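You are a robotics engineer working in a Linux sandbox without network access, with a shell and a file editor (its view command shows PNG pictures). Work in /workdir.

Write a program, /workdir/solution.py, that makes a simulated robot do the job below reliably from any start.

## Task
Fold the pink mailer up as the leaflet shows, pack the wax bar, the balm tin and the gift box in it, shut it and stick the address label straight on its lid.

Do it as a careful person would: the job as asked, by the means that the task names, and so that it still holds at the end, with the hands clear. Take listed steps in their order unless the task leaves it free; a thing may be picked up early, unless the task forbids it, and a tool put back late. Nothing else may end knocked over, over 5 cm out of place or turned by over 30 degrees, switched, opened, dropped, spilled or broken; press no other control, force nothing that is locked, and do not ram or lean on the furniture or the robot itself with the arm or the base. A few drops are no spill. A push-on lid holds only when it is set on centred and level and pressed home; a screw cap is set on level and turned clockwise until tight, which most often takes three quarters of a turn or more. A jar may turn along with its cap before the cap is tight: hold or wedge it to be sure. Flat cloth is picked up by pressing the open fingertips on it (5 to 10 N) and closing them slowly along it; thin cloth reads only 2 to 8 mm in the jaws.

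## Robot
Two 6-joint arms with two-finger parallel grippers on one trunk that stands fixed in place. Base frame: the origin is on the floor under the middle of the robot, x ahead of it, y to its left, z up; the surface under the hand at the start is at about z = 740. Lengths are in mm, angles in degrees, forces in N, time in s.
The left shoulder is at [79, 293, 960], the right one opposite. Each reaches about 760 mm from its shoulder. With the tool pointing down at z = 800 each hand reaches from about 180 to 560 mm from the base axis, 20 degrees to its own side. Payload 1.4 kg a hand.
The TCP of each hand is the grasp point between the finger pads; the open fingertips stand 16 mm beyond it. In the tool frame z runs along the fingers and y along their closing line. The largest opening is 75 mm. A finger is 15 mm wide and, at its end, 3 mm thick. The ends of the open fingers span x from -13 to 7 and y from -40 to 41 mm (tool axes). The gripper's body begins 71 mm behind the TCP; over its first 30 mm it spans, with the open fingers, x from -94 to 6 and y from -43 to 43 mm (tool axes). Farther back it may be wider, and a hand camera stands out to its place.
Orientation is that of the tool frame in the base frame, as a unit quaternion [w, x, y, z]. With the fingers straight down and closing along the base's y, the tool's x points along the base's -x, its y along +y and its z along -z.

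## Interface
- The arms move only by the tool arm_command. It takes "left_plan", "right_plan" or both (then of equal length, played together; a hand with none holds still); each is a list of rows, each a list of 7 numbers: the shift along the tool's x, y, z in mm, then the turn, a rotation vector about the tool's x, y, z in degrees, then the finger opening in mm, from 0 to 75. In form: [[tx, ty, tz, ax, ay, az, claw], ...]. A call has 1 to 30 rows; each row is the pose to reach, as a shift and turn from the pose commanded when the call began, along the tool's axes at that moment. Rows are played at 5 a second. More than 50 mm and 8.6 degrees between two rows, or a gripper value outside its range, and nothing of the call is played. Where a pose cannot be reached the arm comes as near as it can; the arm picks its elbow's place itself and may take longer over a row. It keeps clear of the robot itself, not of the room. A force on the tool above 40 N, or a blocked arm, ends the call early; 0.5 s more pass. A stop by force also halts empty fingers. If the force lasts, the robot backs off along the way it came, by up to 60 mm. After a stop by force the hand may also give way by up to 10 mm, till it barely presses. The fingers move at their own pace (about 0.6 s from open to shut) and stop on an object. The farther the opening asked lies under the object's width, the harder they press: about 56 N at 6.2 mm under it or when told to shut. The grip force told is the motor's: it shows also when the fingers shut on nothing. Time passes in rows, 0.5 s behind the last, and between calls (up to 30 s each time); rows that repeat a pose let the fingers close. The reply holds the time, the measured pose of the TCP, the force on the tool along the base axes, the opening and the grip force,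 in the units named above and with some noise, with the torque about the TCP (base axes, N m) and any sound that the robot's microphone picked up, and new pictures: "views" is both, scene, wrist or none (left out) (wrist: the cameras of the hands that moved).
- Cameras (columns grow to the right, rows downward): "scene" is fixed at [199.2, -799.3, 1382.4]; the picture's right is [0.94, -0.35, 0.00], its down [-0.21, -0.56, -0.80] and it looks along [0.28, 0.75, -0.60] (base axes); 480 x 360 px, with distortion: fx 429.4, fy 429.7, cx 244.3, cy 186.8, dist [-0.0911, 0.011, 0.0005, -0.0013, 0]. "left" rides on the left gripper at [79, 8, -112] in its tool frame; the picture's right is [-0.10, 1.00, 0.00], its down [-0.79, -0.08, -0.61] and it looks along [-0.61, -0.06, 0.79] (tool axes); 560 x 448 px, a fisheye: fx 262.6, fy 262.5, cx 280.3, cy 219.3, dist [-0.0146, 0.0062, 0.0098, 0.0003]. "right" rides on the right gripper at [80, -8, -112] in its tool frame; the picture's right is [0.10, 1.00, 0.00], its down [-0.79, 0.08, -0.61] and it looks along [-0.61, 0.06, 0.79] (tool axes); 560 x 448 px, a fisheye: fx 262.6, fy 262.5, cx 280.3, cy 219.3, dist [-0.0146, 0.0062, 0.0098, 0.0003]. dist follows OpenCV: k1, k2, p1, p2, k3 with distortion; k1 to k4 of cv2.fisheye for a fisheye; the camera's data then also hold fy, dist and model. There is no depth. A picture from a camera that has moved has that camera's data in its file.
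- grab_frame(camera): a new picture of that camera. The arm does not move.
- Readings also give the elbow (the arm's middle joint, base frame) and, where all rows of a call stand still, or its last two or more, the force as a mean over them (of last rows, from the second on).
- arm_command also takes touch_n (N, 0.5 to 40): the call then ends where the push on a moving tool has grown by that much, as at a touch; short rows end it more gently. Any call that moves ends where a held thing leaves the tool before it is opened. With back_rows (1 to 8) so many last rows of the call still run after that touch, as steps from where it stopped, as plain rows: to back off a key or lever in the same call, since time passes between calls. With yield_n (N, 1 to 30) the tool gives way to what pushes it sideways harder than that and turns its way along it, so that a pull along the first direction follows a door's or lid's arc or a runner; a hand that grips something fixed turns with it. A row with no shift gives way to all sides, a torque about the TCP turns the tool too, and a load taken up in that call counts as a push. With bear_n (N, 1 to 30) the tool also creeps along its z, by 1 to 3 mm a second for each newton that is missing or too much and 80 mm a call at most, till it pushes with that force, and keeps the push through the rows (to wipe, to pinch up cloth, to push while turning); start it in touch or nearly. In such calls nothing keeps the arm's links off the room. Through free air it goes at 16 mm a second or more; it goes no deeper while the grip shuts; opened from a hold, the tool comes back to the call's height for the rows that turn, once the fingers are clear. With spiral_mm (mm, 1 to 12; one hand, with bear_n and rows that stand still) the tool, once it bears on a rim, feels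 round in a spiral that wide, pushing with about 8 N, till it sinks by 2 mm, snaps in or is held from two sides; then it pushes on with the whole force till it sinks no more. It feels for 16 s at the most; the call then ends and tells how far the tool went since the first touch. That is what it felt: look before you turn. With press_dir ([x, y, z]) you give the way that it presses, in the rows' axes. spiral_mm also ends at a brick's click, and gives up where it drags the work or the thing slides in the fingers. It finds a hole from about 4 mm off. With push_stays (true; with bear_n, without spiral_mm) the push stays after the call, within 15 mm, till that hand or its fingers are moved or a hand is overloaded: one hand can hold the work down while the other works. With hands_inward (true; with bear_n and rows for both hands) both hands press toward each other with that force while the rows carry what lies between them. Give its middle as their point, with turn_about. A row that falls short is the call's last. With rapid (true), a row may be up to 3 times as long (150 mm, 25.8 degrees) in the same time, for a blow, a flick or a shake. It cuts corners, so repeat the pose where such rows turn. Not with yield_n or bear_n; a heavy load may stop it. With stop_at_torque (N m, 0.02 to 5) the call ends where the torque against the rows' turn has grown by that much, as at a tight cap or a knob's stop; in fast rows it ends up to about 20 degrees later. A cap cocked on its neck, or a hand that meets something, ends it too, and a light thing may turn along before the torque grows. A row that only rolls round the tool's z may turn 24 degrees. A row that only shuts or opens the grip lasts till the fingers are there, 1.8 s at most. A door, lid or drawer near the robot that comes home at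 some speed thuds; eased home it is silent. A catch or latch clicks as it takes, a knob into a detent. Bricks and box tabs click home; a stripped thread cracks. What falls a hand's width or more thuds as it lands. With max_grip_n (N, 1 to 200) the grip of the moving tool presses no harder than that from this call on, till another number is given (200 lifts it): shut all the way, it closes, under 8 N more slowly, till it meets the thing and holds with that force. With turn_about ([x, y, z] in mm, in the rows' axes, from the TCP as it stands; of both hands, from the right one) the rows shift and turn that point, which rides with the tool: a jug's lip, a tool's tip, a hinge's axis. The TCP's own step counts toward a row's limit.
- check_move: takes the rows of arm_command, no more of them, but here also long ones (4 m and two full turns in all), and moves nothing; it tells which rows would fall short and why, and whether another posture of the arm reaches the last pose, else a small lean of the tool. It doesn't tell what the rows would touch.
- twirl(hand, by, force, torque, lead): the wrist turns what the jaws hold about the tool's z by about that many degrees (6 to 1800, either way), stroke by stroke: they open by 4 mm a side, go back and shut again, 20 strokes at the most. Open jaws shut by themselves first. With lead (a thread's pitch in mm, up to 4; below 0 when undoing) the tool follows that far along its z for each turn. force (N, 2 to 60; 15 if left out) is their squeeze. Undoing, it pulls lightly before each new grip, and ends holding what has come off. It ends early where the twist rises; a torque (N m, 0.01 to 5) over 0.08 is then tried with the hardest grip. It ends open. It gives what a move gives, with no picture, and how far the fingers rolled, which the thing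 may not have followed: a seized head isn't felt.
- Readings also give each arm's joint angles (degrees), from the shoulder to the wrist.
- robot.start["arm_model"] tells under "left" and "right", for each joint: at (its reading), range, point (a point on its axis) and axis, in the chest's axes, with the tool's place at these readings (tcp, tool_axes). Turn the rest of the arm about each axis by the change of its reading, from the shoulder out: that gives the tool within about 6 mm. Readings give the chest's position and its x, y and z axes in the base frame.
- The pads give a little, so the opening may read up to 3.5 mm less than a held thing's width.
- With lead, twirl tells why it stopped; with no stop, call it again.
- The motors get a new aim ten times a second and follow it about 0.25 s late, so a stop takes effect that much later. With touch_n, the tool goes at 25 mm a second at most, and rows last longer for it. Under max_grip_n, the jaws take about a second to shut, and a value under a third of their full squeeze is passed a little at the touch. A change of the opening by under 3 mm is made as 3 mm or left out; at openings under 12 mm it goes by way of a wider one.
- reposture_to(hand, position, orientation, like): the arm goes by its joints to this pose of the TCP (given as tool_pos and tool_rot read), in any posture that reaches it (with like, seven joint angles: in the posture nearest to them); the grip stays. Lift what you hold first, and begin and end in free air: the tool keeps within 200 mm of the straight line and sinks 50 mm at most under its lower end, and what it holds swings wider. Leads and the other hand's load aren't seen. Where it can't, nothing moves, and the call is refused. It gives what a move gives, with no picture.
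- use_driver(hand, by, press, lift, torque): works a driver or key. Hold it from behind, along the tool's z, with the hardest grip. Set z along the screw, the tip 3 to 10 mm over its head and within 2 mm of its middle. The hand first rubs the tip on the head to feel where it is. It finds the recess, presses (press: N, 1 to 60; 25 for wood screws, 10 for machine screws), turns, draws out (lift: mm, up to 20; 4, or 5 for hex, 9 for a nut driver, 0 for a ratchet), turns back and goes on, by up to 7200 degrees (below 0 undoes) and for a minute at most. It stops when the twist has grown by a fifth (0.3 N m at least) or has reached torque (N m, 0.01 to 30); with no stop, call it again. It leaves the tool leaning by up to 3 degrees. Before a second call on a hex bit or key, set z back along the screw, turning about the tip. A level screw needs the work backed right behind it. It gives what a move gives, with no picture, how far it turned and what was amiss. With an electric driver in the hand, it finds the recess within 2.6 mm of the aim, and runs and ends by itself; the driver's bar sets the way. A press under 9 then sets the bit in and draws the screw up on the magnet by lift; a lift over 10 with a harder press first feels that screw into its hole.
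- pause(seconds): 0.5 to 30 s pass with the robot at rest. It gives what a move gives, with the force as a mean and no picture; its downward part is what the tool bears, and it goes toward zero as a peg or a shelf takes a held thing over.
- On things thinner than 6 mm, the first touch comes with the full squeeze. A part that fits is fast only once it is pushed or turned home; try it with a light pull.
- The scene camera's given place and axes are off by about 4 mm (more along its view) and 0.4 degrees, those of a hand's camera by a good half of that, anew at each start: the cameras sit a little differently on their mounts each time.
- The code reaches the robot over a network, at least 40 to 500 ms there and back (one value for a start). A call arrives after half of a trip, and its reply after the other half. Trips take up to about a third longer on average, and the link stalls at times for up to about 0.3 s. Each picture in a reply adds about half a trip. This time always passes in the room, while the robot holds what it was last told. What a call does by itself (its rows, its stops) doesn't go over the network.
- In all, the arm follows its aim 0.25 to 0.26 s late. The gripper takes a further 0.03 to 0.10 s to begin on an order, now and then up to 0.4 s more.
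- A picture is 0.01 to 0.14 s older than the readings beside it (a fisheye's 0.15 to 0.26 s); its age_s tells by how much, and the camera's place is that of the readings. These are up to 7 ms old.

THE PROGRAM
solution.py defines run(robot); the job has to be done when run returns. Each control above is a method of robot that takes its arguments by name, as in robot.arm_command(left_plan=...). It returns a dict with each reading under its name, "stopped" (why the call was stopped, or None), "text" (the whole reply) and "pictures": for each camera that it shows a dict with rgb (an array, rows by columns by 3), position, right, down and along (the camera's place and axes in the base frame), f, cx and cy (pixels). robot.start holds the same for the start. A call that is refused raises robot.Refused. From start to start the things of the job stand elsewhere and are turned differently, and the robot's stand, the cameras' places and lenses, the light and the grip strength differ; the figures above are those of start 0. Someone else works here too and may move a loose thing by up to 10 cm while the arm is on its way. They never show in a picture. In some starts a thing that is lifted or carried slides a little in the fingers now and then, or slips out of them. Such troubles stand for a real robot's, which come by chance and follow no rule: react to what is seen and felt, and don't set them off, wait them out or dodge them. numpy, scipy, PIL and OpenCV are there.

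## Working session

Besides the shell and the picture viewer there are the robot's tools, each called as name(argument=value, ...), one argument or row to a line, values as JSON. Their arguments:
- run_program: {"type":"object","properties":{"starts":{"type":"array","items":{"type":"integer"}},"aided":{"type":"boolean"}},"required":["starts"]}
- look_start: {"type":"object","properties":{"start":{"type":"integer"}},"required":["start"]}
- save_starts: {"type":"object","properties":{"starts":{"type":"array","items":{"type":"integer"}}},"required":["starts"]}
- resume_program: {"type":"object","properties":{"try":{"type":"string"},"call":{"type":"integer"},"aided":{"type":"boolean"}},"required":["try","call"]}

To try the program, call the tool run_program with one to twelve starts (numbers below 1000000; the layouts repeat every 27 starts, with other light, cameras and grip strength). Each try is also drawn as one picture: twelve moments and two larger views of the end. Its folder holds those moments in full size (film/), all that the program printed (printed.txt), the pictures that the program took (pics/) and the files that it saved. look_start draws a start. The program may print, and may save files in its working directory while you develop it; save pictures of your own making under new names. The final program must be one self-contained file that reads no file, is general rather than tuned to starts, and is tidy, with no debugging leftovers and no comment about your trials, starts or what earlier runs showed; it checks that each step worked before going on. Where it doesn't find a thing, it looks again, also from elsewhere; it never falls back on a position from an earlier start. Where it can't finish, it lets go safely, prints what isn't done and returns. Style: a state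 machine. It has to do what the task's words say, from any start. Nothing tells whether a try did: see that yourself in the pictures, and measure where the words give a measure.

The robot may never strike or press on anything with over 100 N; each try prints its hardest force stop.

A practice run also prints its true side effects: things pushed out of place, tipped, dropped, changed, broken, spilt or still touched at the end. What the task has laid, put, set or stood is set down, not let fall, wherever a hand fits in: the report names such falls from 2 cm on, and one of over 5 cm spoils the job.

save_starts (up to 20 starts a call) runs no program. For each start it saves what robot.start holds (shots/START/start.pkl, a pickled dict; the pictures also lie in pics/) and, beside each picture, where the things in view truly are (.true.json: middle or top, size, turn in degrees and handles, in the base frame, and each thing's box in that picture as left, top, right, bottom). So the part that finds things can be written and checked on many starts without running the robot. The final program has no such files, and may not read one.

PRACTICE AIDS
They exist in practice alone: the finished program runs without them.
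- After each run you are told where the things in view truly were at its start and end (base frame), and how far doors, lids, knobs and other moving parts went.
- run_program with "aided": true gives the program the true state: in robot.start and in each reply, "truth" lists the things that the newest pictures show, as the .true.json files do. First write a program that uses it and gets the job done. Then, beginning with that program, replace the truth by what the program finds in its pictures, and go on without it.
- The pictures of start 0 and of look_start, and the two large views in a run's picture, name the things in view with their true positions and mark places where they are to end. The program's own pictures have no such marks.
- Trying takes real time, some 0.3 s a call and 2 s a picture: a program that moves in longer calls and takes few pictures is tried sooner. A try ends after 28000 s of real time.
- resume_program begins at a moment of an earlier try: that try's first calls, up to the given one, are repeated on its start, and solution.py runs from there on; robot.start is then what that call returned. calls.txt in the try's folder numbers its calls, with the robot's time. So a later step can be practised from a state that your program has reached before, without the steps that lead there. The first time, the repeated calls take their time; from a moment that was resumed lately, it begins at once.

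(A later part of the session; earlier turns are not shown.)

run_program(
  starts=[0,1,5,8,15,17],
  aided=true,
)

```text
start 0: the program crashed; ended at 75 s after 42 calls; force stops 0; side effects: none; picture: runs/052_start0/film.png
truly, at the start (base frame, mm): pink mailer middle [362.0, -96.0, 741.0], turned -73.0 degrees; wax bar middle [435.0, 245.0, 753.0], turned -79.0 degrees; pink mailer inside top [366.0, -95.0, 743.0], turned -73.0 degrees; balm tin middle [350.0, 224.0, 753.0], turned -68.0 degrees; gift box middle [521.0, 266.0, 753.0], turned -72.0 degrees; address label middle [431.0, -420.0, 815.0], turned -54.0 degrees; pink mailer left inner wall middle [303.0, 92.0, 741.0], turned to 0.0 degrees (shut 90.0, open 0.0); order tray middle [435.0, 245.0, 744.0], turned -76.0 degrees; pink mailer left wall top middle [313.0, 58.0, 741.0], turned to 0.0 degrees (shut 90.0, open 0.0); pink mailer front wall middle [277.0, -123.0, 741.0], turned to 0.0 degrees (shut 90.0, open 0.0); pink mailer left back ear middle [411.0, 40.0, 741.0], turned to 0.0 degrees (shut 90.0, open 0.0); pink mailer left outer wall middle [324.0, 24.0, 741.0], turned to -0.0 degrees (shut 90.0, open 0.0); pink mailer right front ear middle [313.0, -232.0, 741.0], turned to -0.0 degrees (shut 90.0, open 0.0); pink mailer right outer wall middle [400.0, -216.0, 741.0], turned to -0.0 degrees (shut 90.0, open 0.0); pink mailer left lid wing middle [499.0, 58.0, 741.0], turned to 0.0 degrees (shut 90.0, open 0.0); pink mailer right wall top middle [410.0, -251.0, 741.0], turned to 0.0 degrees (shut 90.0, open 0.0)
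truly, at the end (base frame, mm): pink mailer middle [362.0, -96.0, 741.0], turned -73.0 degrees; wax bar middle [435.0, 245.0, 753.0], turned -79.0 degrees; pink mailer inside top [366.0, -95.0, 743.0], turned -73.0 degrees; balm tin middle [350.0, 224.0, 753.0], turned -68.0 degrees; gift box middle [521.0, 266.0, 753.0], turned -72.0 degrees; address label middle [431.0, -420.0, 815.0], turned -54.0 degrees; label feeder middle [461.0, -397.0, 777.0], turned -54.0 degrees; order tray middle [435.0, 245.0, 744.0], turned -76.0 degrees; pink mailer right inner wall middle [421.0, -284.0, 741.0], turned to 0.0 degrees (shut 90.0, open 0.0); pink mailer right wall top middle [410.0, -251.0, 741.0], turned to 0.0 degrees (shut 90.0, open 0.0); pink mailer left inner wall middle [303.0, 92.0, 741.0], turned to 0.0 degrees (shut 90.0, open 0.0); pink mailer left lid wing middle [499.0, 58.0, 741.0], turned to 0.0 degrees (shut 90.0, open 0.0); pink mailer left back ear middle [411.0, 40.0, 741.0], turned to 0.0 degrees (shut 90.0, open 0.0); pink mailer right outer wall middle [400.0, -216.0, 741.0], turned to -0.0 degrees (shut 90.0, open 0.0); pink mailer left wall top middle [313.0, 58.0, 741.0], turned to 0.0 degrees (shut 90.0, open 0.0); pink mailer right front ear middle [313.0, -232.0, 741.0], turned to -0.0 degrees (shut 90.0, open 0.0)
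truly, parts that move: pink mailer left inner wall turns from 90 (shut) to 0 (open) degrees: 0 at the start, 0 to 0 on the way, 0 at the end; pink mailer left wall top turns from 90 (shut) to 0 (open) degrees: 0 at the start, 0 to 0 on the way, 0 at the end; pink mailer front wall turns from 90 (shut) to 0 (open) degrees: 0 at the start, 0 to 0 on the way, 0 at the end; pink mailer left back ear turns from 90 (shut) to 0 (open) degrees: 0 at the start, 0 to 0 on the way, 0 at the end; pink mailer left outer wall turns from 90 (shut) to 0 (open) degrees: -0 at the start, -0 to -0 on the way, -0 at the end; pink mailer right front ear turns from 90 (shut) to 0 (open) degrees: -0 at the start, -0 to -0 on the way, -0 at the end; pink mailer right outer wall turns from 90 (shut) to 0 (open) degrees: -0 at the start, -0 to -0 on the way, -0 at the end; pink mailer left lid wing turns from 90 (shut) to 0 (open) degrees: 0 at the start, 0 to 0 on the way, 0 at the end
CRASH
Traceback (most recent call last):
  File "solution.py", line 1838, in run
    mark(j,'end'); log('real',time.time()-t0,'cpu',time.process_time(),'pics',len(rec.pics))
    ~~~~^^^^^^^^^
  File "solution.py", line 1818, in mark
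    pickle.dump((j.robot.n,state_of(j),j.robot.truth,j.robot.ang),open(f'state_{name}.pkl','wb')); log('== mark',name,j.robot.n,'t',j.reply.get('clock'))
    ~~~~~~~~~~~^^^^^^^^^^^^^^^^^^^^^^^^^^^^^^^^^^^^^^^^^^^^^^^^^^^^^^^^^^^^^^^^^^^^^^^^^^^^^^^^^^
_pickle.PicklingError: Can't pickle <class '<run_path>.Solid'>: import of module '<run_path>' failed

start 1: the program crashed; ended at 77 s after 42 calls; force stops 0; side effects: none; picture: runs/052_start1/film.png
truly, at the start (base frame, mm): pink mailer middle [430.0, -45.0, 741.0], turned -74.0 degrees; wax bar middle [477.0, 277.0, 753.0], turned -96.0 degrees; pink mailer inside top [434.0, -44.0, 743.0], turned -74.0 degrees; balm tin middle [389.0, 282.0, 753.0], turned -85.0 degrees; gift box middle [565.0, 272.0, 753.0], turned -89.0 degrees; address label middle [472.0, -365.0, 815.0], turned -92.0 degrees; label feeder middle [510.0, -366.0, 777.0], turned -92.0 degrees; pink mailer right inner wall middle [483.0, -235.0, 741.0], turned to 0.0 degrees (shut 90.0, open 0.0); orange t-shirt middle [661.0, -569.0, 770.0], its own corners (two of the hem, then the upper outer ends) [[673.0, -601.0, 749.0], [679.0, -575.0, 741.0], [748.0, -511.0, 741.0], [562.0, -596.0, 742.0]], the middle of its top edge [645.0, -526.0, 742.0], 22% lying open; pink mailer right front ear middle [377.0, -180.0, 741.0], turned to -0.0 degrees (shut 90.0, open 0.0); pink mailer right wall top middle [474.0, -201.0, 741.0], turned to 0.0 degrees (shut 90.0, open 0.0); order tray middle [477.0, 277.0, 744.0], turned -93.0 degrees; pink mailer right outer wall middle [464.0, -167.0, 741.0], turned to -0.0 degrees (shut 90.0, open 0.0)
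truly, at the end (base frame, mm): pink mailer middle [430.0, -45.0, 741.0], turned -74.0 degrees; wax bar middle [477.0, 277.0, 753.0], turned -96.0 degrees; pink mailer inside top [434.0, -44.0, 743.0], turned -74.0 degrees; balm tin middle [389.0, 282.0, 753.0], turned -85.0 degrees; gift box middle [565.0, 272.0, 753.0], turned -89.0 degrees; address label middle [472.0, -365.0, 815.0], turned -92.0 degrees; label feeder middle [510.0, -366.0, 777.0], turned -92.0 degrees; order tray middle [477.0, 277.0, 744.0], turned -93.0 degrees; pink mailer right inner wall middle [483.0, -235.0, 741.0], turned to 0.0 degrees (shut 90.0, open 0.0); pink mailer right wall top middle [474.0, -201.0, 741.0], turned to 0.0 degrees (shut 90.0, open 0.0); pink mailer left inner wall middle [376.0, 144.0, 741.0], turned to 0.0 degrees (shut 90.0, open 0.0); pink mailer left lid wing middle [571.0, 105.0, 741.0], turned to 0.0 degrees (shut 90.0, open 0.0); pink mailer left back ear middle [483.0, 89.0, 741.0], turned to 0.0 degrees (shut 90.0, open 0.0); pink mailer left wall top middle [386.0, 110.0, 741.0], turned to 0.0 degrees (shut 90.0, open 0.0); pink mailer right outer wall middle [464.0, -167.0, 741.0], turned to -0.0 degrees (shut 90.0, open 0.0); pink mailer right front ear middle [377.0, -180.0, 741.0], turned to -0.0 degrees (shut 90.0, open 0.0)
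truly, parts that move: pink mailer right inner wall turns from 90 (shut) to 0 (open) degrees: 0 at the start, 0 to 0 on the way, 0 at the end; pink mailer right front ear turns from 90 (shut) to 0 (open) degrees: -0 at the start, -0 to -0 on the way, -0 at the end; pink mailer right wall top turns from 90 (shut) to 0 (open) degrees: 0 at the start, 0 to 0 on the way, 0 at the end; pink mailer right outer wall turns from 90 (shut) to 0 (open) degrees: -0 at the start, -0 to -0 on the way, -0 at the end; pink mailer front wall turns from 90 (shut) to 0 (open) degrees: 0 at the start, 0 to 0 on the way, 0 at the end; pink mailer left front ear turns from 90 (shut) to 0 (open) degrees: -0 at the start, -0 to -0 on the way, -0 at the end; pink mailer right back ear turns from 90 (shut) to 0 (open) degrees: 0 at the start, 0 to 0 on the way, 0 at the end; pink mailer back wall turns from 90 (shut) to 0 (open) degrees: -0 at the start, -0 to -0 on the way, -0 at the end
CRASH
Traceback (most recent call last):
  File "solution.py", line 1838, in run
    mark(j,'end'); log('real',time.time()-t0,'cpu',time.process_time(),'pics',len(rec.pics))
    ~~~~^^^^^^^^^
  File "solution.py", line 1818, in mark
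    pickle.dump((j.robot.n,state_of(j),j.robot.truth,j.robot.ang),open(f'state_{name}.pkl','wb')); log('== mark',name,j.robot.n,'t',j.reply.get('clock'))
    ~~~~~~~~~~~^^^^^^^^^^^^^^^^^^^^^^^^^^^^^^^^^^^^^^^^^^^^^^^^^^^^^^^^^^^^^^^^^^^^^^^^^^^^^^^^^^
_pickle.PicklingError: Can't pickle <class '<run_path>.Solid'>: import of module '<run_path>' failed

start 5: the program crashed; ended at 86 s after 42 calls; force stops 0; side effects: none; picture: runs/052_start5/film.png
truly, at the start (base frame, mm): pink mailer middle [426.0, -121.0, 741.0], turned -109.0 degrees; wax bar middle [521.0, 218.0, 753.0], turned -119.0 degrees; pink mailer inside top [430.0, -123.0, 743.0], turned -109.0 degrees; balm tin middle [442.0, 256.0, 753.0], turned -108.0 degrees; gift box middle [601.0, 180.0, 753.0], turned -112.0 degrees; address label middle [473.0, -466.0, 815.0], turned -75.0 degrees; label feeder middle [510.0, -456.0, 777.0], turned -75.0 degrees; pink mailer right inner wall middle [363.0, -308.0, 741.0], turned to 0.0 degrees (shut 90.0, open 0.0); pink mailer right wall top middle [375.0, -275.0, 741.0], turned to 0.0 degrees (shut 90.0, open 0.0); pink mailer right outer wall middle [386.0, -241.0, 741.0], turned to -0.0 degrees (shut 90.0, open 0.0); pink mailer right back ear middle [473.0, -258.0, 741.0], turned to 0.0 degrees (shut 90.0, open 0.0); pink mailer right front ear middle [306.0, -203.0, 741.0], turned to -0.0 degrees (shut 90.0, open 0.0); orange t-shirt middle [661.0, -669.0, 770.0], its own corners (two of the hem, then the upper outer ends) [[673.0, -701.0, 749.0], [679.0, -675.0, 741.0], [748.0, -611.0, 741.0], [562.0, -696.0, 742.0]], the middle of its top edge [645.0, -626.0, 742.0], 22% lying open; pink mailer right lid wing middle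 [560.0, -278.0, 741.0], turned to 0.0 degrees (shut 90.0, open 0.0); order tray middle [521.0, 218.0, 744.0], turned -116.0 degrees
truly, at the end (base frame, mm): pink mailer middle [426.0, -121.0, 741.0], turned -109.0 degrees; wax bar middle [521.0, 218.0, 753.0], turned -119.0 degrees; pink mailer inside top [430.0, -123.0, 743.0], turned -109.0 degrees; balm tin middle [442.0, 256.0, 753.0], turned -108.0 degrees; gift box middle [601.0, 180.0, 753.0], turned -112.0 degrees; address label middle [473.0, -466.0, 815.0], turned -75.0 degrees; label feeder middle [510.0, -456.0, 777.0], turned -75.0 degrees; order tray middle [521.0, 218.0, 744.0], turned -116.0 degrees; pink mailer left inner wall middle [489.0, 66.0, 741.0], turned to 0.0 degrees (shut 90.0, open 0.0); pink mailer left wall top middle [477.0, 32.0, 741.0], turned to 0.0 degrees (shut 90.0, open 0.0); pink mailer right inner wall middle [363.0, -308.0, 741.0], turned to 0.0 degrees (shut 90.0, open 0.0); pink mailer right lid wing middle [560.0, -278.0, 741.0], turned to 0.0 degrees (shut 90.0, open 0.0); pink mailer right back ear middle [473.0, -258.0, 741.0], turned to 0.0 degrees (shut 90.0, open 0.0); pink mailer right wall top middle [375.0, -275.0, 741.0], turned to 0.0 degrees (shut 90.0, open 0.0); pink mailer left outer wall middle [466.0, -2.0, 741.0], turned to -0.0 degrees (shut 90.0, open 0.0); pink mailer left front ear middle [379.0, 16.0, 741.0], turned to -0.0 degrees (shut 90.0, open 0.0)
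truly, parts that move: pink mailer right inner wall turns from 90 (shut) to 0 (open) degrees: 0 at the start, 0 to 0 on the way, 0 at the end; pink mailer right wall top turns from 90 (shut) to 0 (open) degrees: 0 at the start, 0 to 0 on the way, 0 at the end; pink mailer right outer wall turns from 90 (shut) to 0 (open) degrees: -0 at the start, -0 to -0 on the way, -0 at the end; pink mailer right back ear turns from 90 (shut) to 0 (open) degrees: 0 at the start, 0 to 0 on the way, 0 at the end; pink mailer right front ear turns from 90 (shut) to 0 (open) degrees: -0 at the start, -0 to -0 on the way, -0 at the end; pink mailer right lid wing turns from 90 (shut) to 0 (open) degrees: 0 at the start, 0 to 0 on the way, 0 at the end; pink mailer left front ear turns from 90 (shut) to 0 (open) degrees: -0 at the start, -0 to -0 on the way, -0 at the end; pink mailer left inner wall turns from 90 (shut) to 0 (open) degrees: 0 at the start, 0 to 0 on the way, 0 at the end
CRASH
Traceback (most recent call last):
  File "solution.py", line 1838, in run
    mark(j,'end'); log('real',time.time()-t0,'cpu',time.process_time(),'pics',len(rec.pics))
    ~~~~^^^^^^^^^
  File "solution.py", line 1818, in mark
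    pickle.dump((j.robot.n,state_of(j),j.robot.truth,j.robot.ang),open(f'state_{name}.pkl','wb')); log('== mark',name,j.robot.n,'t',j.reply.get('clock'))
    ~~~~~~~~~~~^^^^^^^^^^^^^^^^^^^^^^^^^^^^^^^^^^^^^^^^^^^^^^^^^^^^^^^^^^^^^^^^^^^^^^^^^^^^^^^^^^
_pickle.PicklingError: Can't pickle <class '<run_path>.Solid'>: import of module '<run_path>' failed

start 8: the program crashed; ended at 77 s after 42 calls; force stops 0; side effects: none; picture: runs/052_start8/film.png
truly, at the start (base frame, mm): pink mailer middle [363.0, 31.0, 741.0], turned -66.0 degrees; wax bar middle [401.0, 344.0, 753.0], turned -106.0 degrees; pink mailer inside top [366.0, 33.0, 743.0], turned -66.0 degrees; balm tin middle [315.0, 364.0, 753.0], turned -95.0 degrees; gift box middle [486.0, 325.0, 753.0], turned -99.0 degrees; address label middle [377.0, -346.0, 815.0], turned -80.0 degrees; pink mailer front wall middle [282.0, -5.0, 741.0], turned to 0.0 degrees (shut 90.0, open 0.0); pink mailer right front ear middle [331.0, -110.0, 741.0], turned to -0.0 degrees (shut 90.0, open 0.0); pink mailer left inner wall middle [281.0, 211.0, 741.0], turned to 0.0 degrees (shut 90.0, open 0.0); pink mailer left wall top middle [296.0, 179.0, 741.0], turned to 0.0 degrees (shut 90.0, open 0.0); pink mailer right outer wall middle [415.0, -83.0, 741.0], turned to -0.0 degrees (shut 90.0, open 0.0); pink mailer left outer wall middle [310.0, 146.0, 741.0], turned to -0.0 degrees (shut 90.0, open 0.0); pink mailer left front ear middle [235.0, 100.0, 741.0], turned to -0.0 degrees (shut 90.0, open 0.0); pink mailer left back ear middle [395.0, 172.0, 741.0], turned to 0.0 degrees (shut 90.0, open 0.0); pink mailer right wall top middle [430.0, -116.0, 741.0], turned to 0.0 degrees (shut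 90.0, open 0.0); order tray middle [401.0, 344.0, 744.0], turned -103.0 degrees
truly, at the end (base frame, mm): pink mailer middle [363.0, 31.0, 741.0], turned -66.0 degrees; wax bar middle [401.0, 344.0, 753.0], turned -106.0 degrees; pink mailer inside top [366.0, 33.0, 743.0], turned -66.0 degrees; balm tin middle [315.0, 364.0, 753.0], turned -95.0 degrees; gift box middle [486.0, 325.0, 753.0], turned -99.0 degrees; address label middle [377.0, -346.0, 815.0], turned -80.0 degrees; label feeder middle [415.0, -339.0, 777.0], turned -80.0 degrees; order tray middle [401.0, 344.0, 744.0], turned -103.0 degrees; pink mailer right inner wall middle [444.0, -148.0, 741.0], turned to 0.0 degrees (shut 90.0, open 0.0); pink mailer left lid wing middle [479.0, 201.0, 741.0], turned to 0.0 degrees (shut 90.0, open 0.0); pink mailer right wall top middle [430.0, -116.0, 741.0], turned to 0.0 degrees (shut 90.0, open 0.0); pink mailer left back ear middle [395.0, 172.0, 741.0], turned to 0.0 degrees (shut 90.0, open 0.0); pink mailer right front ear middle [331.0, -110.0, 741.0], turned to -0.0 degrees (shut 90.0, open 0.0); pink mailer left inner wall middle [281.0, 211.0, 741.0], turned to 0.0 degrees (shut 90.0, open 0.0); pink mailer right outer wall middle [415.0, -83.0, 741.0], turned to -0.0 degrees (shut 90.0, open 0.0); orange t-shirt middle [561.0, -519.0, 770.0], its own corners (two of the hem, then the upper outer ends) [[573.0, -551.0, 749.0], [579.0, -525.0, 741.0], [648.0, -461.0, 741.0], [462.0, -546.0, 742.0]], the middle of its top edge [545.0, -476.0, 742.0], 22% lying open
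truly, parts that move: pink mailer front wall turns from 90 (shut) to 0 (open) degrees: 0 at the start, 0 to 0 on the way, 0 at the end; pink mailer right front ear turns from 90 (shut) to 0 (open) degrees: -0 at the start, -0 to -0 on the way, -0 at the end; pink mailer left inner wall turns from 90 (shut) to 0 (open) degrees: 0 at the start, 0 to 0 on the way, 0 at the end; pink mailer left wall top turns from 90 (shut) to 0 (open) degrees: 0 at the start, 0 to 0 on the way, 0 at the end; pink mailer right outer wall turns from 90 (shut) to 0 (open) degrees: -0 at the start, -0 to -0 on the way, -0 at the end; pink mailer left outer wall turns from 90 (shut) to 0 (open) degrees: -0 at the start, -0 to -0 on the way, -0 at the end; pink mailer left front ear turns from 90 (shut) to 0 (open) degrees: -0 at the start, -0 to -0 on the way, -0 at the end; pink mailer left back ear turns from 90 (shut) to 0 (open) degrees: 0 at the start, 0 to 0 on the way, 0 at the end
CRASH
Traceback (most recent call last):
  File "solution.py", line 1838, in run
    mark(j,'end'); log('real',time.time()-t0,'cpu',time.process_time(),'pics',len(rec.pics))
    ~~~~^^^^^^^^^
  File "solution.py", line 1818, in mark
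    pickle.dump((j.robot.n,state_of(j),j.robot.truth,j.robot.ang),open(f'state_{name}.pkl','wb')); log('== mark',name,j.robot.n,'t',j.reply.get('clock'))
    ~~~~~~~~~~~^^^^^^^^^^^^^^^^^^^^^^^^^^^^^^^^^^^^^^^^^^^^^^^^^^^^^^^^^^^^^^^^^^^^^^^^^^^^^^^^^^
_pickle.PicklingError: Can't pickle <class '<run_path>.Solid'>: import of module '<run_path>' failed

start 15: the program crashed; ended at 74 s after 42 calls; force stops 0; side effects: none; picture: runs/052_start15/film.png
truly, at the start (base frame, mm): pink mailer middle [399.0, -10.0, 741.0], turned -103.0 degrees; wax bar middle [441.0, 357.0, 753.0], turned -76.0 degrees; pink mailer inside top [403.0, -10.0, 743.0], turned -103.0 degrees; balm tin middle [357.0, 331.0, 753.0], turned -65.0 degrees; gift box middle [525.0, 384.0, 753.0], turned -69.0 degrees; address label middle [439.0, -307.0, 815.0], turned -110.0 degrees; pink mailer left inner wall middle [443.0, 183.0, 741.0], turned to 0.0 degrees (shut 90.0, open 0.0); pink mailer left front ear middle [339.0, 122.0, 741.0], turned to -0.0 degrees (shut 90.0, open 0.0); pink mailer left wall top middle [435.0, 148.0, 741.0], turned to 0.0 degrees (shut 90.0, open 0.0); pink mailer left outer wall middle [427.0, 113.0, 741.0], turned to -0.0 degrees (shut 90.0, open 0.0); order tray middle [441.0, 357.0, 744.0], turned -73.0 degrees; label feeder middle [475.0, -320.0, 777.0], turned -110.0 degrees; pink mailer left back ear middle [510.0, 83.0, 741.0], turned to 0.0 degrees (shut 90.0, open 0.0); pink mailer front wall middle [313.0, 10.0, 741.0], turned to 0.0 degrees (shut 90.0, open 0.0); pink mailer right inner wall middle [356.0, -202.0, 741.0], turned to 0.0 degrees (shut 90.0, open 0.0); pink mailer right wall top middle [363.0, -167.0, 741.0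], turned to 0.0 degrees (shut 90.0, open 0.0)
truly, at the end (base frame, mm): pink mailer middle [399.0, -10.0, 741.0], turned -103.0 degrees; wax bar middle [441.0, 357.0, 753.0], turned -76.0 degrees; pink mailer inside top [403.0, -10.0, 743.0], turned -103.0 degrees; balm tin middle [357.0, 331.0, 753.0], turned -65.0 degrees; gift box middle [525.0, 384.0, 753.0], turned -69.0 degrees; address label middle [439.0, -307.0, 815.0], turned -110.0 degrees; label feeder middle [475.0, -320.0, 777.0], turned -110.0 degrees; order tray middle [441.0, 357.0, 744.0], turned -73.0 degrees; pink mailer left inner wall middle [443.0, 183.0, 741.0], turned to 0.0 degrees (shut 90.0, open 0.0); pink mailer right inner wall middle [356.0, -202.0, 741.0], turned to 0.0 degrees (shut 90.0, open 0.0); pink mailer left wall top middle [435.0, 148.0, 741.0], turned to 0.0 degrees (shut 90.0, open 0.0); pink mailer right wall top middle [363.0, -167.0, 741.0], turned to 0.0 degrees (shut 90.0, open 0.0); pink mailer right back ear middle [459.0, -141.0, 741.0], turned to 0.0 degrees (shut 90.0, open 0.0); orange t-shirt middle [611.0, -519.0, 770.0], its own corners (two of the hem, then the upper outer ends) [[623.0, -551.0, 749.0], [629.0, -525.0, 741.0], [698.0, -461.0, 741.0], [512.0, -546.0, 742.0]], the middle of its top edge [595.0, -476.0, 742.0], 22% lying open; pink mailer right lid wing middle [548.0, -152.0, 741.0], turned to 0.0 degrees (shut 90.0, open 0.0); pink mailer left outer wall middle [427.0, 113.0, 741.0], turned to -0.0 degrees (shut 90.0, open 0.0)
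truly, parts that move: pink mailer left inner wall turns from 90 (shut) to 0 (open) degrees: 0 at the start, 0 to 0 on the way, 0 at the end; pink mailer left front ear turns from 90 (shut) to 0 (open) degrees: -0 at the start, -0 to -0 on the way, -0 at the end; pink mailer left wall top turns from 90 (shut) to 0 (open) degrees: 0 at the start, 0 to 0 on the way, 0 at the end; pink mailer left outer wall turns from 90 (shut) to 0 (open) degrees: -0 at the start, -0 to -0 on the way, -0 at the end; pink mailer left back ear turns from 90 (shut) to 0 (open) degrees: 0 at the start, 0 to 0 on the way, 0 at the end; pink mailer front wall turns from 90 (shut) to 0 (open) degrees: 0 at the start, 0 to 0 on the way, 0 at the end; pink mailer right inner wall turns from 90 (shut) to 0 (open) degrees: 0 at the start, 0 to 0 on the way, 0 at the end; pink mailer right wall top turns from 90 (shut) to 0 (open) degrees: 0 at the start, 0 to 0 on the way, 0 at the end
CRASH
Traceback (most recent call last):
  File "solution.py", line 1838, in run
    mark(j,'end'); log('real',time.time()-t0,'cpu',time.process_time(),'pics',len(rec.pics))
    ~~~~^^^^^^^^^
  File "solution.py", line 1818, in mark
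    pickle.dump((j.robot.n,state_of(j),j.robot.truth,j.robot.ang),open(f'state_{name}.pkl','wb')); log('== mark',name,j.robot.n,'t',j.reply.get('clock'))
    ~~~~~~~~~~~^^^^^^^^^^^^^^^^^^^^^^^^^^^^^^^^^^^^^^^^^^^^^^^^^^^^^^^^^^^^^^^^^^^^^^^^^^^^^^^^^^
_pickle.PicklingError: Can't pickle <class '<run_path>.Solid'>: import of module '<run_path>' failed

start 17: the program crashed; ended at 85 s after 42 calls; force stops 0; side effects: none; picture: runs/052_start17/film.png
truly, at the start (base frame, mm): pink mailer middle [418.0, 46.0, 741.0], turned -76.0 degrees; wax bar middle [534.0, 371.0, 753.0], turned -95.0 degrees; pink mailer inside top [421.0, 47.0, 743.0], turned -76.0 degrees; balm tin middle [446.0, 373.0, 753.0], turned -84.0 degrees; gift box middle [622.0, 368.0, 753.0], turned -88.0 degrees; address label middle [515.0, -244.0, 815.0], turned -120.0 degrees; label feeder middle [548.0, -263.0, 777.0], turned -120.0 degrees; pink mailer right inner wall middle [464.0, -146.0, 741.0], turned to 0.0 degrees (shut 90.0, open 0.0); pink mailer right front ear middle [359.0, -87.0, 741.0], turned to -0.0 degrees (shut 90.0, open 0.0); pink mailer right wall top middle [456.0, -112.0, 741.0], turned to 0.0 degrees (shut 90.0, open 0.0); orange t-shirt middle [661.0, -469.0, 770.0], its own corners (two of the hem, then the upper outer ends) [[673.0, -501.0, 749.0], [679.0, -475.0, 741.0], [748.0, -411.0, 741.0], [562.0, -496.0, 742.0]], the middle of its top edge [645.0, -426.0, 742.0], 22% lying open; pink mailer right outer wall middle [447.0, -77.0, 741.0], turned to -0.0 degrees (shut 90.0, open 0.0); order tray middle [534.0, 371.0, 744.0], turned -92.0 degrees; pink mailer left inner wall middle [371.0, 237.0, 741.0], turned to 0.0 degrees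 (shut 90.0, open 0.0)
truly, at the end (base frame, mm): pink mailer middle [418.0, 46.0, 741.0], turned -76.0 degrees; wax bar middle [534.0, 371.0, 753.0], turned -95.0 degrees; pink mailer inside top [421.0, 47.0, 743.0], turned -76.0 degrees; balm tin middle [446.0, 373.0, 753.0], turned -84.0 degrees; gift box middle [622.0, 368.0, 753.0], turned -88.0 degrees; address label middle [515.0, -244.0, 815.0], turned -120.0 degrees; label feeder middle [548.0, -263.0, 777.0], turned -120.0 degrees; order tray middle [534.0, 371.0, 744.0], turned -92.0 degrees; pink mailer right inner wall middle [464.0, -146.0, 741.0], turned to 0.0 degrees (shut 90.0, open 0.0); pink mailer right wall top middle [456.0, -112.0, 741.0], turned to 0.0 degrees (shut 90.0, open 0.0); pink mailer left inner wall middle [371.0, 237.0, 741.0], turned to 0.0 degrees (shut 90.0, open 0.0); pink mailer left back ear middle [476.0, 178.0, 741.0], turned to 0.0 degrees (shut 90.0, open 0.0); pink mailer left lid wing middle [564.0, 190.0, 741.0], turned to 0.0 degrees (shut 90.0, open 0.0); pink mailer left wall top middle [380.0, 203.0, 741.0], turned to 0.0 degrees (shut 90.0, open 0.0); pink mailer right outer wall middle [447.0, -77.0, 741.0], turned to -0.0 degrees (shut 90.0, open 0.0); pink mailer right front ear middle [359.0, -87.0, 741.0], turned to -0.0 degrees (shut 90.0, open 0.0)
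truly, parts that move: pink mailer right inner wall turns from 90 (shut) to 0 (open) degrees: 0 at the start, 0 to 0 on the way, 0 at the end; pink mailer right front ear turns from 90 (shut) to 0 (open) degrees: -0 at the start, -0 to -0 on the way, -0 at the end; pink mailer right wall top turns from 90 (shut) to 0 (open) degrees: 0 at the start, 0 to 0 on the way, 0 at the end; pink mailer right outer wall turns from 90 (shut) to 0 (open) degrees: -0 at the start, -0 to -0 on the way, -0 at the end; pink mailer left inner wall turns from 90 (shut) to 0 (open) degrees: 0 at the start, 0 to 0 on the way, 0 at the end; pink mailer front wall turns from 90 (shut) to 0 (open) degrees: 0 at the start, 0 to 0 on the way, 0 at the end; pink mailer right back ear turns from 90 (shut) to 0 (open) degrees: 0 at the start, 0 to 0 on the way, 0 at the end; pink mailer left front ear turns from 90 (shut) to 0 (open) degrees: -0 at the start, -0 to -0 on the way, -0 at the end
CRASH
Traceback (most recent call last):
  File "solution.py", line 1838, in run
    mark(j,'end'); log('real',time.time()-t0,'cpu',time.process_time(),'pics',len(rec.pics))
    ~~~~^^^^^^^^^
  File "solution.py", line 1818, in mark
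    pickle.dump((j.robot.n,state_of(j),j.robot.truth,j.robot.ang),open(f'state_{name}.pkl','wb')); log('== mark',name,j.robot.n,'t',j.reply.get('clock'))
    ~~~~~~~~~~~^^^^^^^^^^^^^^^^^^^^^^^^^^^^^^^^^^^^^^^^^^^^^^^^^^^^^^^^^^^^^^^^^^^^^^^^^^^^^^^^^^
_pickle.PicklingError: Can't pickle <class '<run_path>.Solid'>: import of module '<run_path>' failed
```

```bash
cd /workdir && cat src/10_geom.py src/15_view.py src/20_arm.py
```

```text
import itertools
import re
from contextlib import suppress

import cv2
import numpy as np
from scipy.ndimage import map_coordinates
from scipy.spatial import ConvexHull
from scipy.spatial.transform import Rotation

# ---------------------------------------------------------------- geometry
# Lengths are in mm and angles in degrees; a pose is a 4 x 4 matrix.

X, Y, Z = np.eye(3)
TABLE_Z = 740.0


def unit(v):
    v = np.asarray(v, float)
    return v / (np.linalg.norm(v, axis=-1, keepdims=True) + 1e-12)


def sin(a):
    return np.sin(np.radians(a))


def cos(a):
    return np.cos(np.radians(a))


def atan2(y, x):
    return np.degrees(np.arctan2(y, x))


def wrap(a, period=360.0):
    return (a + period / 2) % period - period / 2


def rotation(vector):
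    return Rotation.from_rotvec(np.radians(vector)).as_matrix()


def rotation_vector(matrix):
    return np.degrees(Rotation.from_matrix(matrix[..., :3, :3]).as_rotvec())


def pose(position=(0, 0, 0), axes=np.eye(3)):
    result = np.eye(4)
    result[:3, :3] = axes
    result[:3, 3] = position
    return result


def shift(x=0.0, y=0.0, z=0.0):
    return pose((x, y, z))


def turn(axis, angle, about=(0, 0, 0)):
    """The turn by an angle about an axis through a point."""
    x, y, z = axis
    k = np.array([[0, -z, y], [z, 0, -x], [-y, x, 0]])
    axes = np.eye(3) + sin(angle) * k + (1 - cos(angle)) * k @ k
    return pose(about - axes @ about, axes)


def inverse(p):
    return np.linalg.inv(p)


def apply(p, points):
    return np.asarray(points, float) @ p[:3, :3].T + p[:3, 3]


def nudge(six):
    """The pose of a shift and a rotation vector."""
    return pose(six[:3], rotation(six[3:]))


def difference(a, b):
    """Shift and rotation vector that lead from pose a to pose b, in a's axes."""
    d = inverse(a) @ b
    return np.concatenate([d[..., :3, 3], rotation_vector(d)], -1)


def heading(p):
    return atan2(p[1, 0], p[0, 0])


def on_table(x, y, yaw, z=TABLE_Z):
    return shift(x, y, z) @ turn(Z, yaw)


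def steps(first, last, size):
    """Evenly spaced values after first, up to and with last."""
    count = max(1, int(np.ceil(abs(last - first) / size)))
    return np.linspace(first, last, count + 1)[1:]


# ---------------------------------------------------------------- pictures

class View:
    """A picture with the lens and the pose of its camera."""

    def __init__(self, picture):
        self.rgb = np.asarray(picture["rgb"], np.float32)
        u, _, v = np.linalg.svd(np.array([picture["right"], picture["down"], picture["along"]], float).T)
        self.pose = pose(picture["position"], u @ v)
        self.focal = np.array([picture["f"], picture.get("fy", picture["f"])])
        self.centre = np.array([picture["cx"], picture["cy"]])
        self.k = np.r_[np.asarray(picture.get("dist", []), float), np.zeros(5)]
        self.fisheye = picture.get("model") == "fisheye"
        red, green, blue = np.moveaxis(self.rgb, -1, 0)
        self.light = (red + green + blue) / 3
        self.pink = (red + blue - 2 * green) / (3 * self.light + 30)

    def lens(self, points):
        """Pixels of points given in the camera's frame."""
        k = self.k
        if self.fisheye:
            radius = np.hypot(points[..., 0], points[..., 1]) + 1e-9
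            angle = np.arctan2(radius, points[..., 2])
            s = np.minimum(angle, 1.6)**2
            gain = angle * (1 + s * (k[0] + s * (k[1] + s * (k[2] + s * k[3])))) / radius
            return points[..., :2] * gain[..., None] * self.focal + self.centre
        x, y = np.moveaxis(points[..., :2] / np.maximum(points[..., 2:], 1e-3), -1, 0)
        s = np.minimum(x * x + y * y, 2)
        gain = 1 + s * (k[0] + s * (k[1] + s * k[4]))
        return np.stack([x * gain + 2 * k[2] * x * y + k[3] * (s + 2 * x * x),
                         y * gain + 2 * k[3] * x * y + k[2] * (s + 2 * y * y)], -1) * self.focal + self.centre

    def project(self, points):
        return self.lens((np.asarray(points, float) - self.pose[:3, 3]) @ self.pose[:3, :3])

    def rays(self, pixels):
        """Directions in the base frame that pixels look along."""
        guess = (np.asarray(pixels, float) - self.centre) / self.focal
        for _ in range(8):
            if self.fisheye:
                angle = np.linalg.norm(guess, axis=-1, keepdims=True) + 1e-9
                ray = np.concatenate([guess * np.sin(angle) / angle, np.cos(angle)], -1)
            else:
                ray = np.concatenate([guess, np.ones_like(guess[..., :1])], -1)
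            guess = guess + (pixels - self.lens(ray)) / self.focal
        return unit(ray) @ self.pose[:3, :3].T

    def on_plane(self, pixels, z):
        rays = self.rays(pixels)
        return self.pose[:3, 3] + rays * (z - self.pose[2, 3]) / np.minimum(rays[..., 2:], -1e-3)


def sample(image, pixels, outside=np.nan):
    return map_coordinates(image, [pixels[..., 1], pixels[..., 0]], order=1, cval=outside)


def edge_normals(view, points, along, outward):
    """Pixels of points on edges, and the edges' outward normals in the picture."""
    pixels = view.project(points)
    normals = unit(view.project(points + 0.5 * along) - pixels)[:, ::-1] * [1, -1]
    sign = np.sign(((view.project(points + 0.5 * outward) - pixels) * normals).sum(1))
    return pixels, normals * sign[:, None]


def across(pixels, normals, reach):
    """Pixels at half-pixel steps along the normals."""
    return pixels[:, None] + normals[:, None] * np.arange(-reach - 3, reach + 3.1, 0.5)[:, None]


def fall(profiles):
    """How much the values fall at each place of the profiles."""
    weights = [-0.08, -0.17, -0.27, -0.29, -0.19, 0, 0.19, 0.29, 0.27, 0.17, 0.08]
    count = profiles.shape[1] - 10
    return -np.nan_to_num(sum(w * profiles[:, i:i + count] for i, w in enumerate(weights)))


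def strongest(scores):
    """Offset (pixels) and height of the highest peak in each row."""
    before, here, after = scores[:, :-2], scores[:, 1:-1], scores[:, 2:]
    peaks = np.where((here >= before) & (here > after), here, 0)
    at = np.arange(len(scores)), peaks.argmax(1)
    fine = 0.5 * (after[at] - before[at]) / np.maximum(2 * here[at] - before[at] - after[at], 1e-9)
    return (at[1] + np.clip(fine, -1, 1) - (here.shape[1] - 1) / 2) / 2, peaks[at]


def settle(residuals, start, mean, spread, scale, rounds=3):
    """Robust least squares with a prior; gives the values and their information."""
    x = np.array(start, float)
    prior = 1 / np.asarray(spread, float)**2
    for _ in range(rounds):
        e = residuals(x)
        slopes = np.stack([(residuals(x + d) - e) / 0.01 for d in np.eye(len(x)) * 0.01], 1)
        weighted = slopes.T / (1 + (e / scale)**2)
        information = weighted @ slopes + np.diag(prior)
        x -= np.linalg.solve(information, weighted @ e + prior * (x - mean))
    return x, information


# ---------------------------------------------------------------- one arm

TIP = np.array([0.0, 0.0, 15.2])        # end of the shut fingers, tool frame
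DOWN = pose(axes=np.diag([-1.0, 1.0, -1.0]))


def hand_pose(point, yaw=0.0, pitch=0.0, lean=0.0, at=TIP):
    """Tool pose that puts the tool point `at` on `point`.

    At zero angles the fingers point down and the camera looks along +x.
    pitch swings the fingers ahead, lean swings them to the left.
    """
    return (pose(point) @ turn(Z, yaw) @ turn(X, lean) @ turn(Y, -pitch)
            @ DOWN @ pose(-np.asarray(at, float)))


class Arm:
    """Kinematics of an arm, and how its true pose differs from the read one."""

    JOINTS = [0, 1, 3, 4, 5, 6]
    STIFFNESS = np.radians([80, 80, 80, 10, 10, 10])         # N m for each degree
    PLAY = np.array([0.19, 0.08, 0.02, 0.1, 0.19, 0.2])      # lag behind the motor
    FLEX = np.array([0.06, 0.06, 0.06, 0.1, 0.1, 0.1])       # bend of a link for each degree of its motor
    # Errors: joint zeros, flex per N m, base shift and tilt, camera mount.
    ERROR_MEAN = np.r_[0, 0, 0, 1, 0, 0, 0.045, 0.04, 0.6, 0.55, 6, 0, -4, 0, -0.5, np.zeros(6)]
    ERROR_SPREAD = np.r_[1, 1, 1, 3, 3, 3, 0.04, 0.04, 0.3, 0.3, 12, 12, 8, 0.6, 0.6,
                         2.5, 2.5, 2.5, 0.25, 0.25, 0.25]

    def __init__(self, name, start):
        self.name = name
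        self.side = 1 if name == "left" else -1
        model = start["arm_model"][name]
        at = np.array(model["at"])[self.JOINTS]
        points = np.array(model["point"])[self.JOINTS] + start["chest position"]
        axes = np.array(model["axis"])[self.JOINTS]
        self.limits = np.array(model["range"])[self.JOINTS]
        self.base = np.r_[points[0, :2], points[1, 2]]
        wrist = points[4] + axes[4] * (axes[4] @ (points[3] - points[4]))
        self.lengths = np.linalg.norm(np.diff([self.base, *points[1:4], wrist], axis=0), axis=1)
        forearm = points[3] - points[2]
        self.crook = at[1] + at[2] - atan2(np.hypot(*forearm[:2]), forearm[2])
        self.to_tcp = np.array(model["tool_axes"]) @ (np.add(model["tcp"], start["chest position"]) - wrist)
        self.errors = self.ERROR_MEAN.copy()
        self.aim = None                  # the pose that the motors were last told
        self.read(start)
        self.aim = self.reading
        self.wanted = self.q.copy()      # the motor angles that this aim is meant to give
        self.sense = np.zeros(6)         # the way that each joint was last driven
        self.push = np.zeros(3)          # the force that the fingertips are to exert
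        self.held = {}                   # the solid that the hand carries, with its pose in the tool's frame
        self.holding = False             # whether the hand keeps the mailer in place
        self.lags = []                   # lags seen at the ends of free moves
        self.drag, self.sag = np.ones(6), np.zeros(6)
        self.opening = min(self.width, 75.0)
        self.mount = inverse(self.reading) @ View(start["pictures"][name]).pose

    def read(self, reply):
        w, x, y, z = reply[self.name + "_tool_rot"]
        self.reading = pose(reply[self.name + "_tool_pos"], Rotation.from_quat([x, y, z, w]).as_matrix())
        self.q = self.angles(self.reading)
        self.width = reply[self.name + "_grip_width"]
        self.force = np.array(reply[self.name + "_ft_force"])
        self.strain = np.zeros(6) if self.aim is None else self.angles(self.aim) - self.q

    def chain(self, q):
        """Tool pose, and the places of shoulder, elbow and the two wrist joints."""
        q = np.asarray(q, float)[..., None]
        yaw = -self.side * q[..., 0, :]
        ahead, left = cos(yaw) * X + sin(yaw) * Y, cos(yaw) * Y - sin(yaw) * X
        upper, fore, hand = np.moveaxis(np.cumsum(q[..., 1:4, :], -2), -2, 0)
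        links = [ahead] + [sin(a) * ahead + cos(a) * Z for a in (upper, fore - self.crook, hand)]
        places = self.base + np.cumsum([n * link for n, link in zip(self.lengths, links)], 0)
        back = cos(hand) * ahead - sin(hand) * Z
        swing, roll = self.side * (q[..., 4, :] - 90), -self.side * q[..., 5, :]
        z = cos(swing) * links[3] + sin(swing) * left
        across = cos(swing) * left - sin(swing) * links[3]
        tool = np.zeros(q.shape[:-2] + (4, 4))
        tool[..., :3, :3] = np.stack([cos(roll) * back + sin(roll) * across,
                                      cos(roll) * across - sin(roll) * back, z], -1)
        tool[..., :3, 3] = places[3] + tool[..., :3, :3] @ self.to_tcp
        tool[..., 3, 3] = 1
        return tool, places

    def angles(self, tool):
        """Joint angles of a tool pose; out of reach the elbow comes out straight."""
        x, z = tool[..., :3, 0], tool[..., :3, 2]
        wrist = tool[..., :3, 3] - tool[..., :3, :3] @ self.to_tcp - self.base
        yaw = atan2(wrist[..., 1], wrist[..., 0])

        def split(v):
            return cos(yaw) * v[..., 0] + sin(yaw) * v[..., 1], cos(yaw) * v[..., 1] - sin(yaw) * v[..., 0], v[..., 2]

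        z_ahead, z_left, z_up = split(z)
        x_ahead, x_left, x_up = split(x)
        hand = 180 - atan2(z_ahead, -z_up)
        swing = atan2(z_left, np.hypot(z_ahead, z_up))
        roll = atan2(cos(swing) * x_left - sin(swing) * (sin(hand) * x_ahead + cos(hand) * x_up),
                     cos(hand) * x_ahead - sin(hand) * x_up)
        offset, upper, fore, last = self.lengths
        out = split(wrist)[0] - offset - last * sin(hand)
        up = wrist[..., 2] - last * cos(hand)
        bend = np.degrees(np.arccos(np.clip((out**2 + up**2 - upper**2 - fore**2) / (2 * upper * fore), -1, 1)))
        shoulder = atan2(out, up) - atan2(fore * sin(bend), upper + fore * cos(bend))
        elbow = bend + self.crook
        return np.stack([-self.side * yaw, shoulder, elbow, hand - shoulder - elbow,
                         90 + self.side * swing, -self.side * roll], -1)

    def load(self, q):
        """Rough torque of the arm's own weight on the four middle joints (N m)."""
        upper, fore, hand = np.moveaxis(np.cumsum(q[..., 1:4], -1), -1, 0)
        swing = q[..., 4] - 90
        wrist = sin(hand) * (0.96 + 0.43 * cos(swing))
        elbow = wrist + 4.85 * sin(fore - self.crook)
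        return np.stack([elbow + 8.25 * sin(upper), elbow, wrist, 0.43 * cos(hand) * sin(swing)], -1)

    def friction(self, q):
        """How far (degrees) each joint usually lags behind its aim."""
        lag = np.zeros(q.shape) + [0.4, 0.1, 0.1, 0.55, 0.75, 0.6]
        lag[..., 1:5] += [0.135, 0.17, 0.3, 0.3] * np.abs(self.load(q))
        return lag

    def learn_friction(self, moved):
        """After a gentle stop in free air: fit each joint's lag as sense * drag + sag."""
        self.lags.append((self.sense * moved, 1.0 * moved, self.strain / self.friction(self.q)))
        for joint, rows in enumerate(np.transpose(self.lags, (2, 0, 1))):
            rows = np.vstack([rows, (1, 0, 1), (0, 1.5, 0)])
            self.drag[joint], self.sag[joint] = np.linalg.lstsq(rows[:, :2], rows[:, 2], rcond=None)[0]

    def levers(self, q):
        """Torque on each joint (N m) for each newton on the fingertips."""
        tips = self.chain(q[..., None, :] + np.vstack([np.zeros(6), np.eye(6) * 0.01]))[0] @ np.r_[TIP, 1]
        return np.degrees(tips[..., 1:, :3] - tips[..., :1, :3]) / 10

    def compliance(self):
        """How far (mm) the fingertips give for each newton."""
        levers = self.levers(self.q)
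        return np.radians(1000) * levers.T @ (levers * ((1 + self.FLEX) / self.STIFFNESS)[:, None])

    def true_pose(self, q, sense=0.0, errors=None):
        e = self.errors if errors is None else errors
        bent = q + e[:6] - self.PLAY * sense
        bent[..., 1:5] += e[6:10] * self.load(q)
        return pose(self.base) @ nudge(np.r_[e[10:15], 0]) @ pose(-self.base) @ self.chain(bent)[0]

    def motor_angles(self, tool):
        """Motor angles that bring the tool truly to a pose."""
        target = tool
        for _ in range(3):
            q = self.angles(target)
            target = self.chain(q)[0] @ inverse(self.true_pose(q)) @ tool
        return self.angles(target)

    def margin(self, tool):
        """How far (degrees) the joints stay from their ends at these poses."""
        q = self.motor_angles(np.asarray(tool))
        ends = np.minimum(q - self.limits[:, 0], self.limits[:, 1] - q).min(-1)
        return np.minimum(ends, q[..., 2] - self.crook - 14)

    @property
    def slack(self):
        return np.clip(self.strain / self.friction(self.q), -1, 1)

    @property
    def tool(self):
        """Where the tool truly is."""
        loaded = self.strain - self.slack * self.friction(self.q)
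        return self.true_pose(self.q - self.FLEX * loaded, self.slack)

    @property
    def goal(self):
        """Where the tool was last meant to be."""
        return self.true_pose(self.wanted)

    @property
    def true_mount(self):
        return pose(self.errors[15:18]) @ self.mount @ pose(axes=rotation(self.errors[18:]))

    def aims(self, q, pushes):
        """Motor aims for a run of wanted angles and forces; each joint is led by its friction."""
        q, pushes = np.vstack([self.wanted, q]), np.vstack([self.push, pushes])
        loaded = q + np.einsum("nji,ni->nj", self.levers(q), pushes) * (1 + self.FLEX) / self.STIFFNESS
        senses = []
        for change in np.diff(loaded, axis=0):
            self.sense = np.clip(self.sense + change / 0.1, -1, 1)
            senses.append(self.sense)
        self.wanted, self.push = q[-1], pushes[-1]
        lead = self.friction(q[1:]) * (self.drag * senses + self.sag) + self.PLAY * senses
        return self.chain(loaded[1:] + lead)[0]
```

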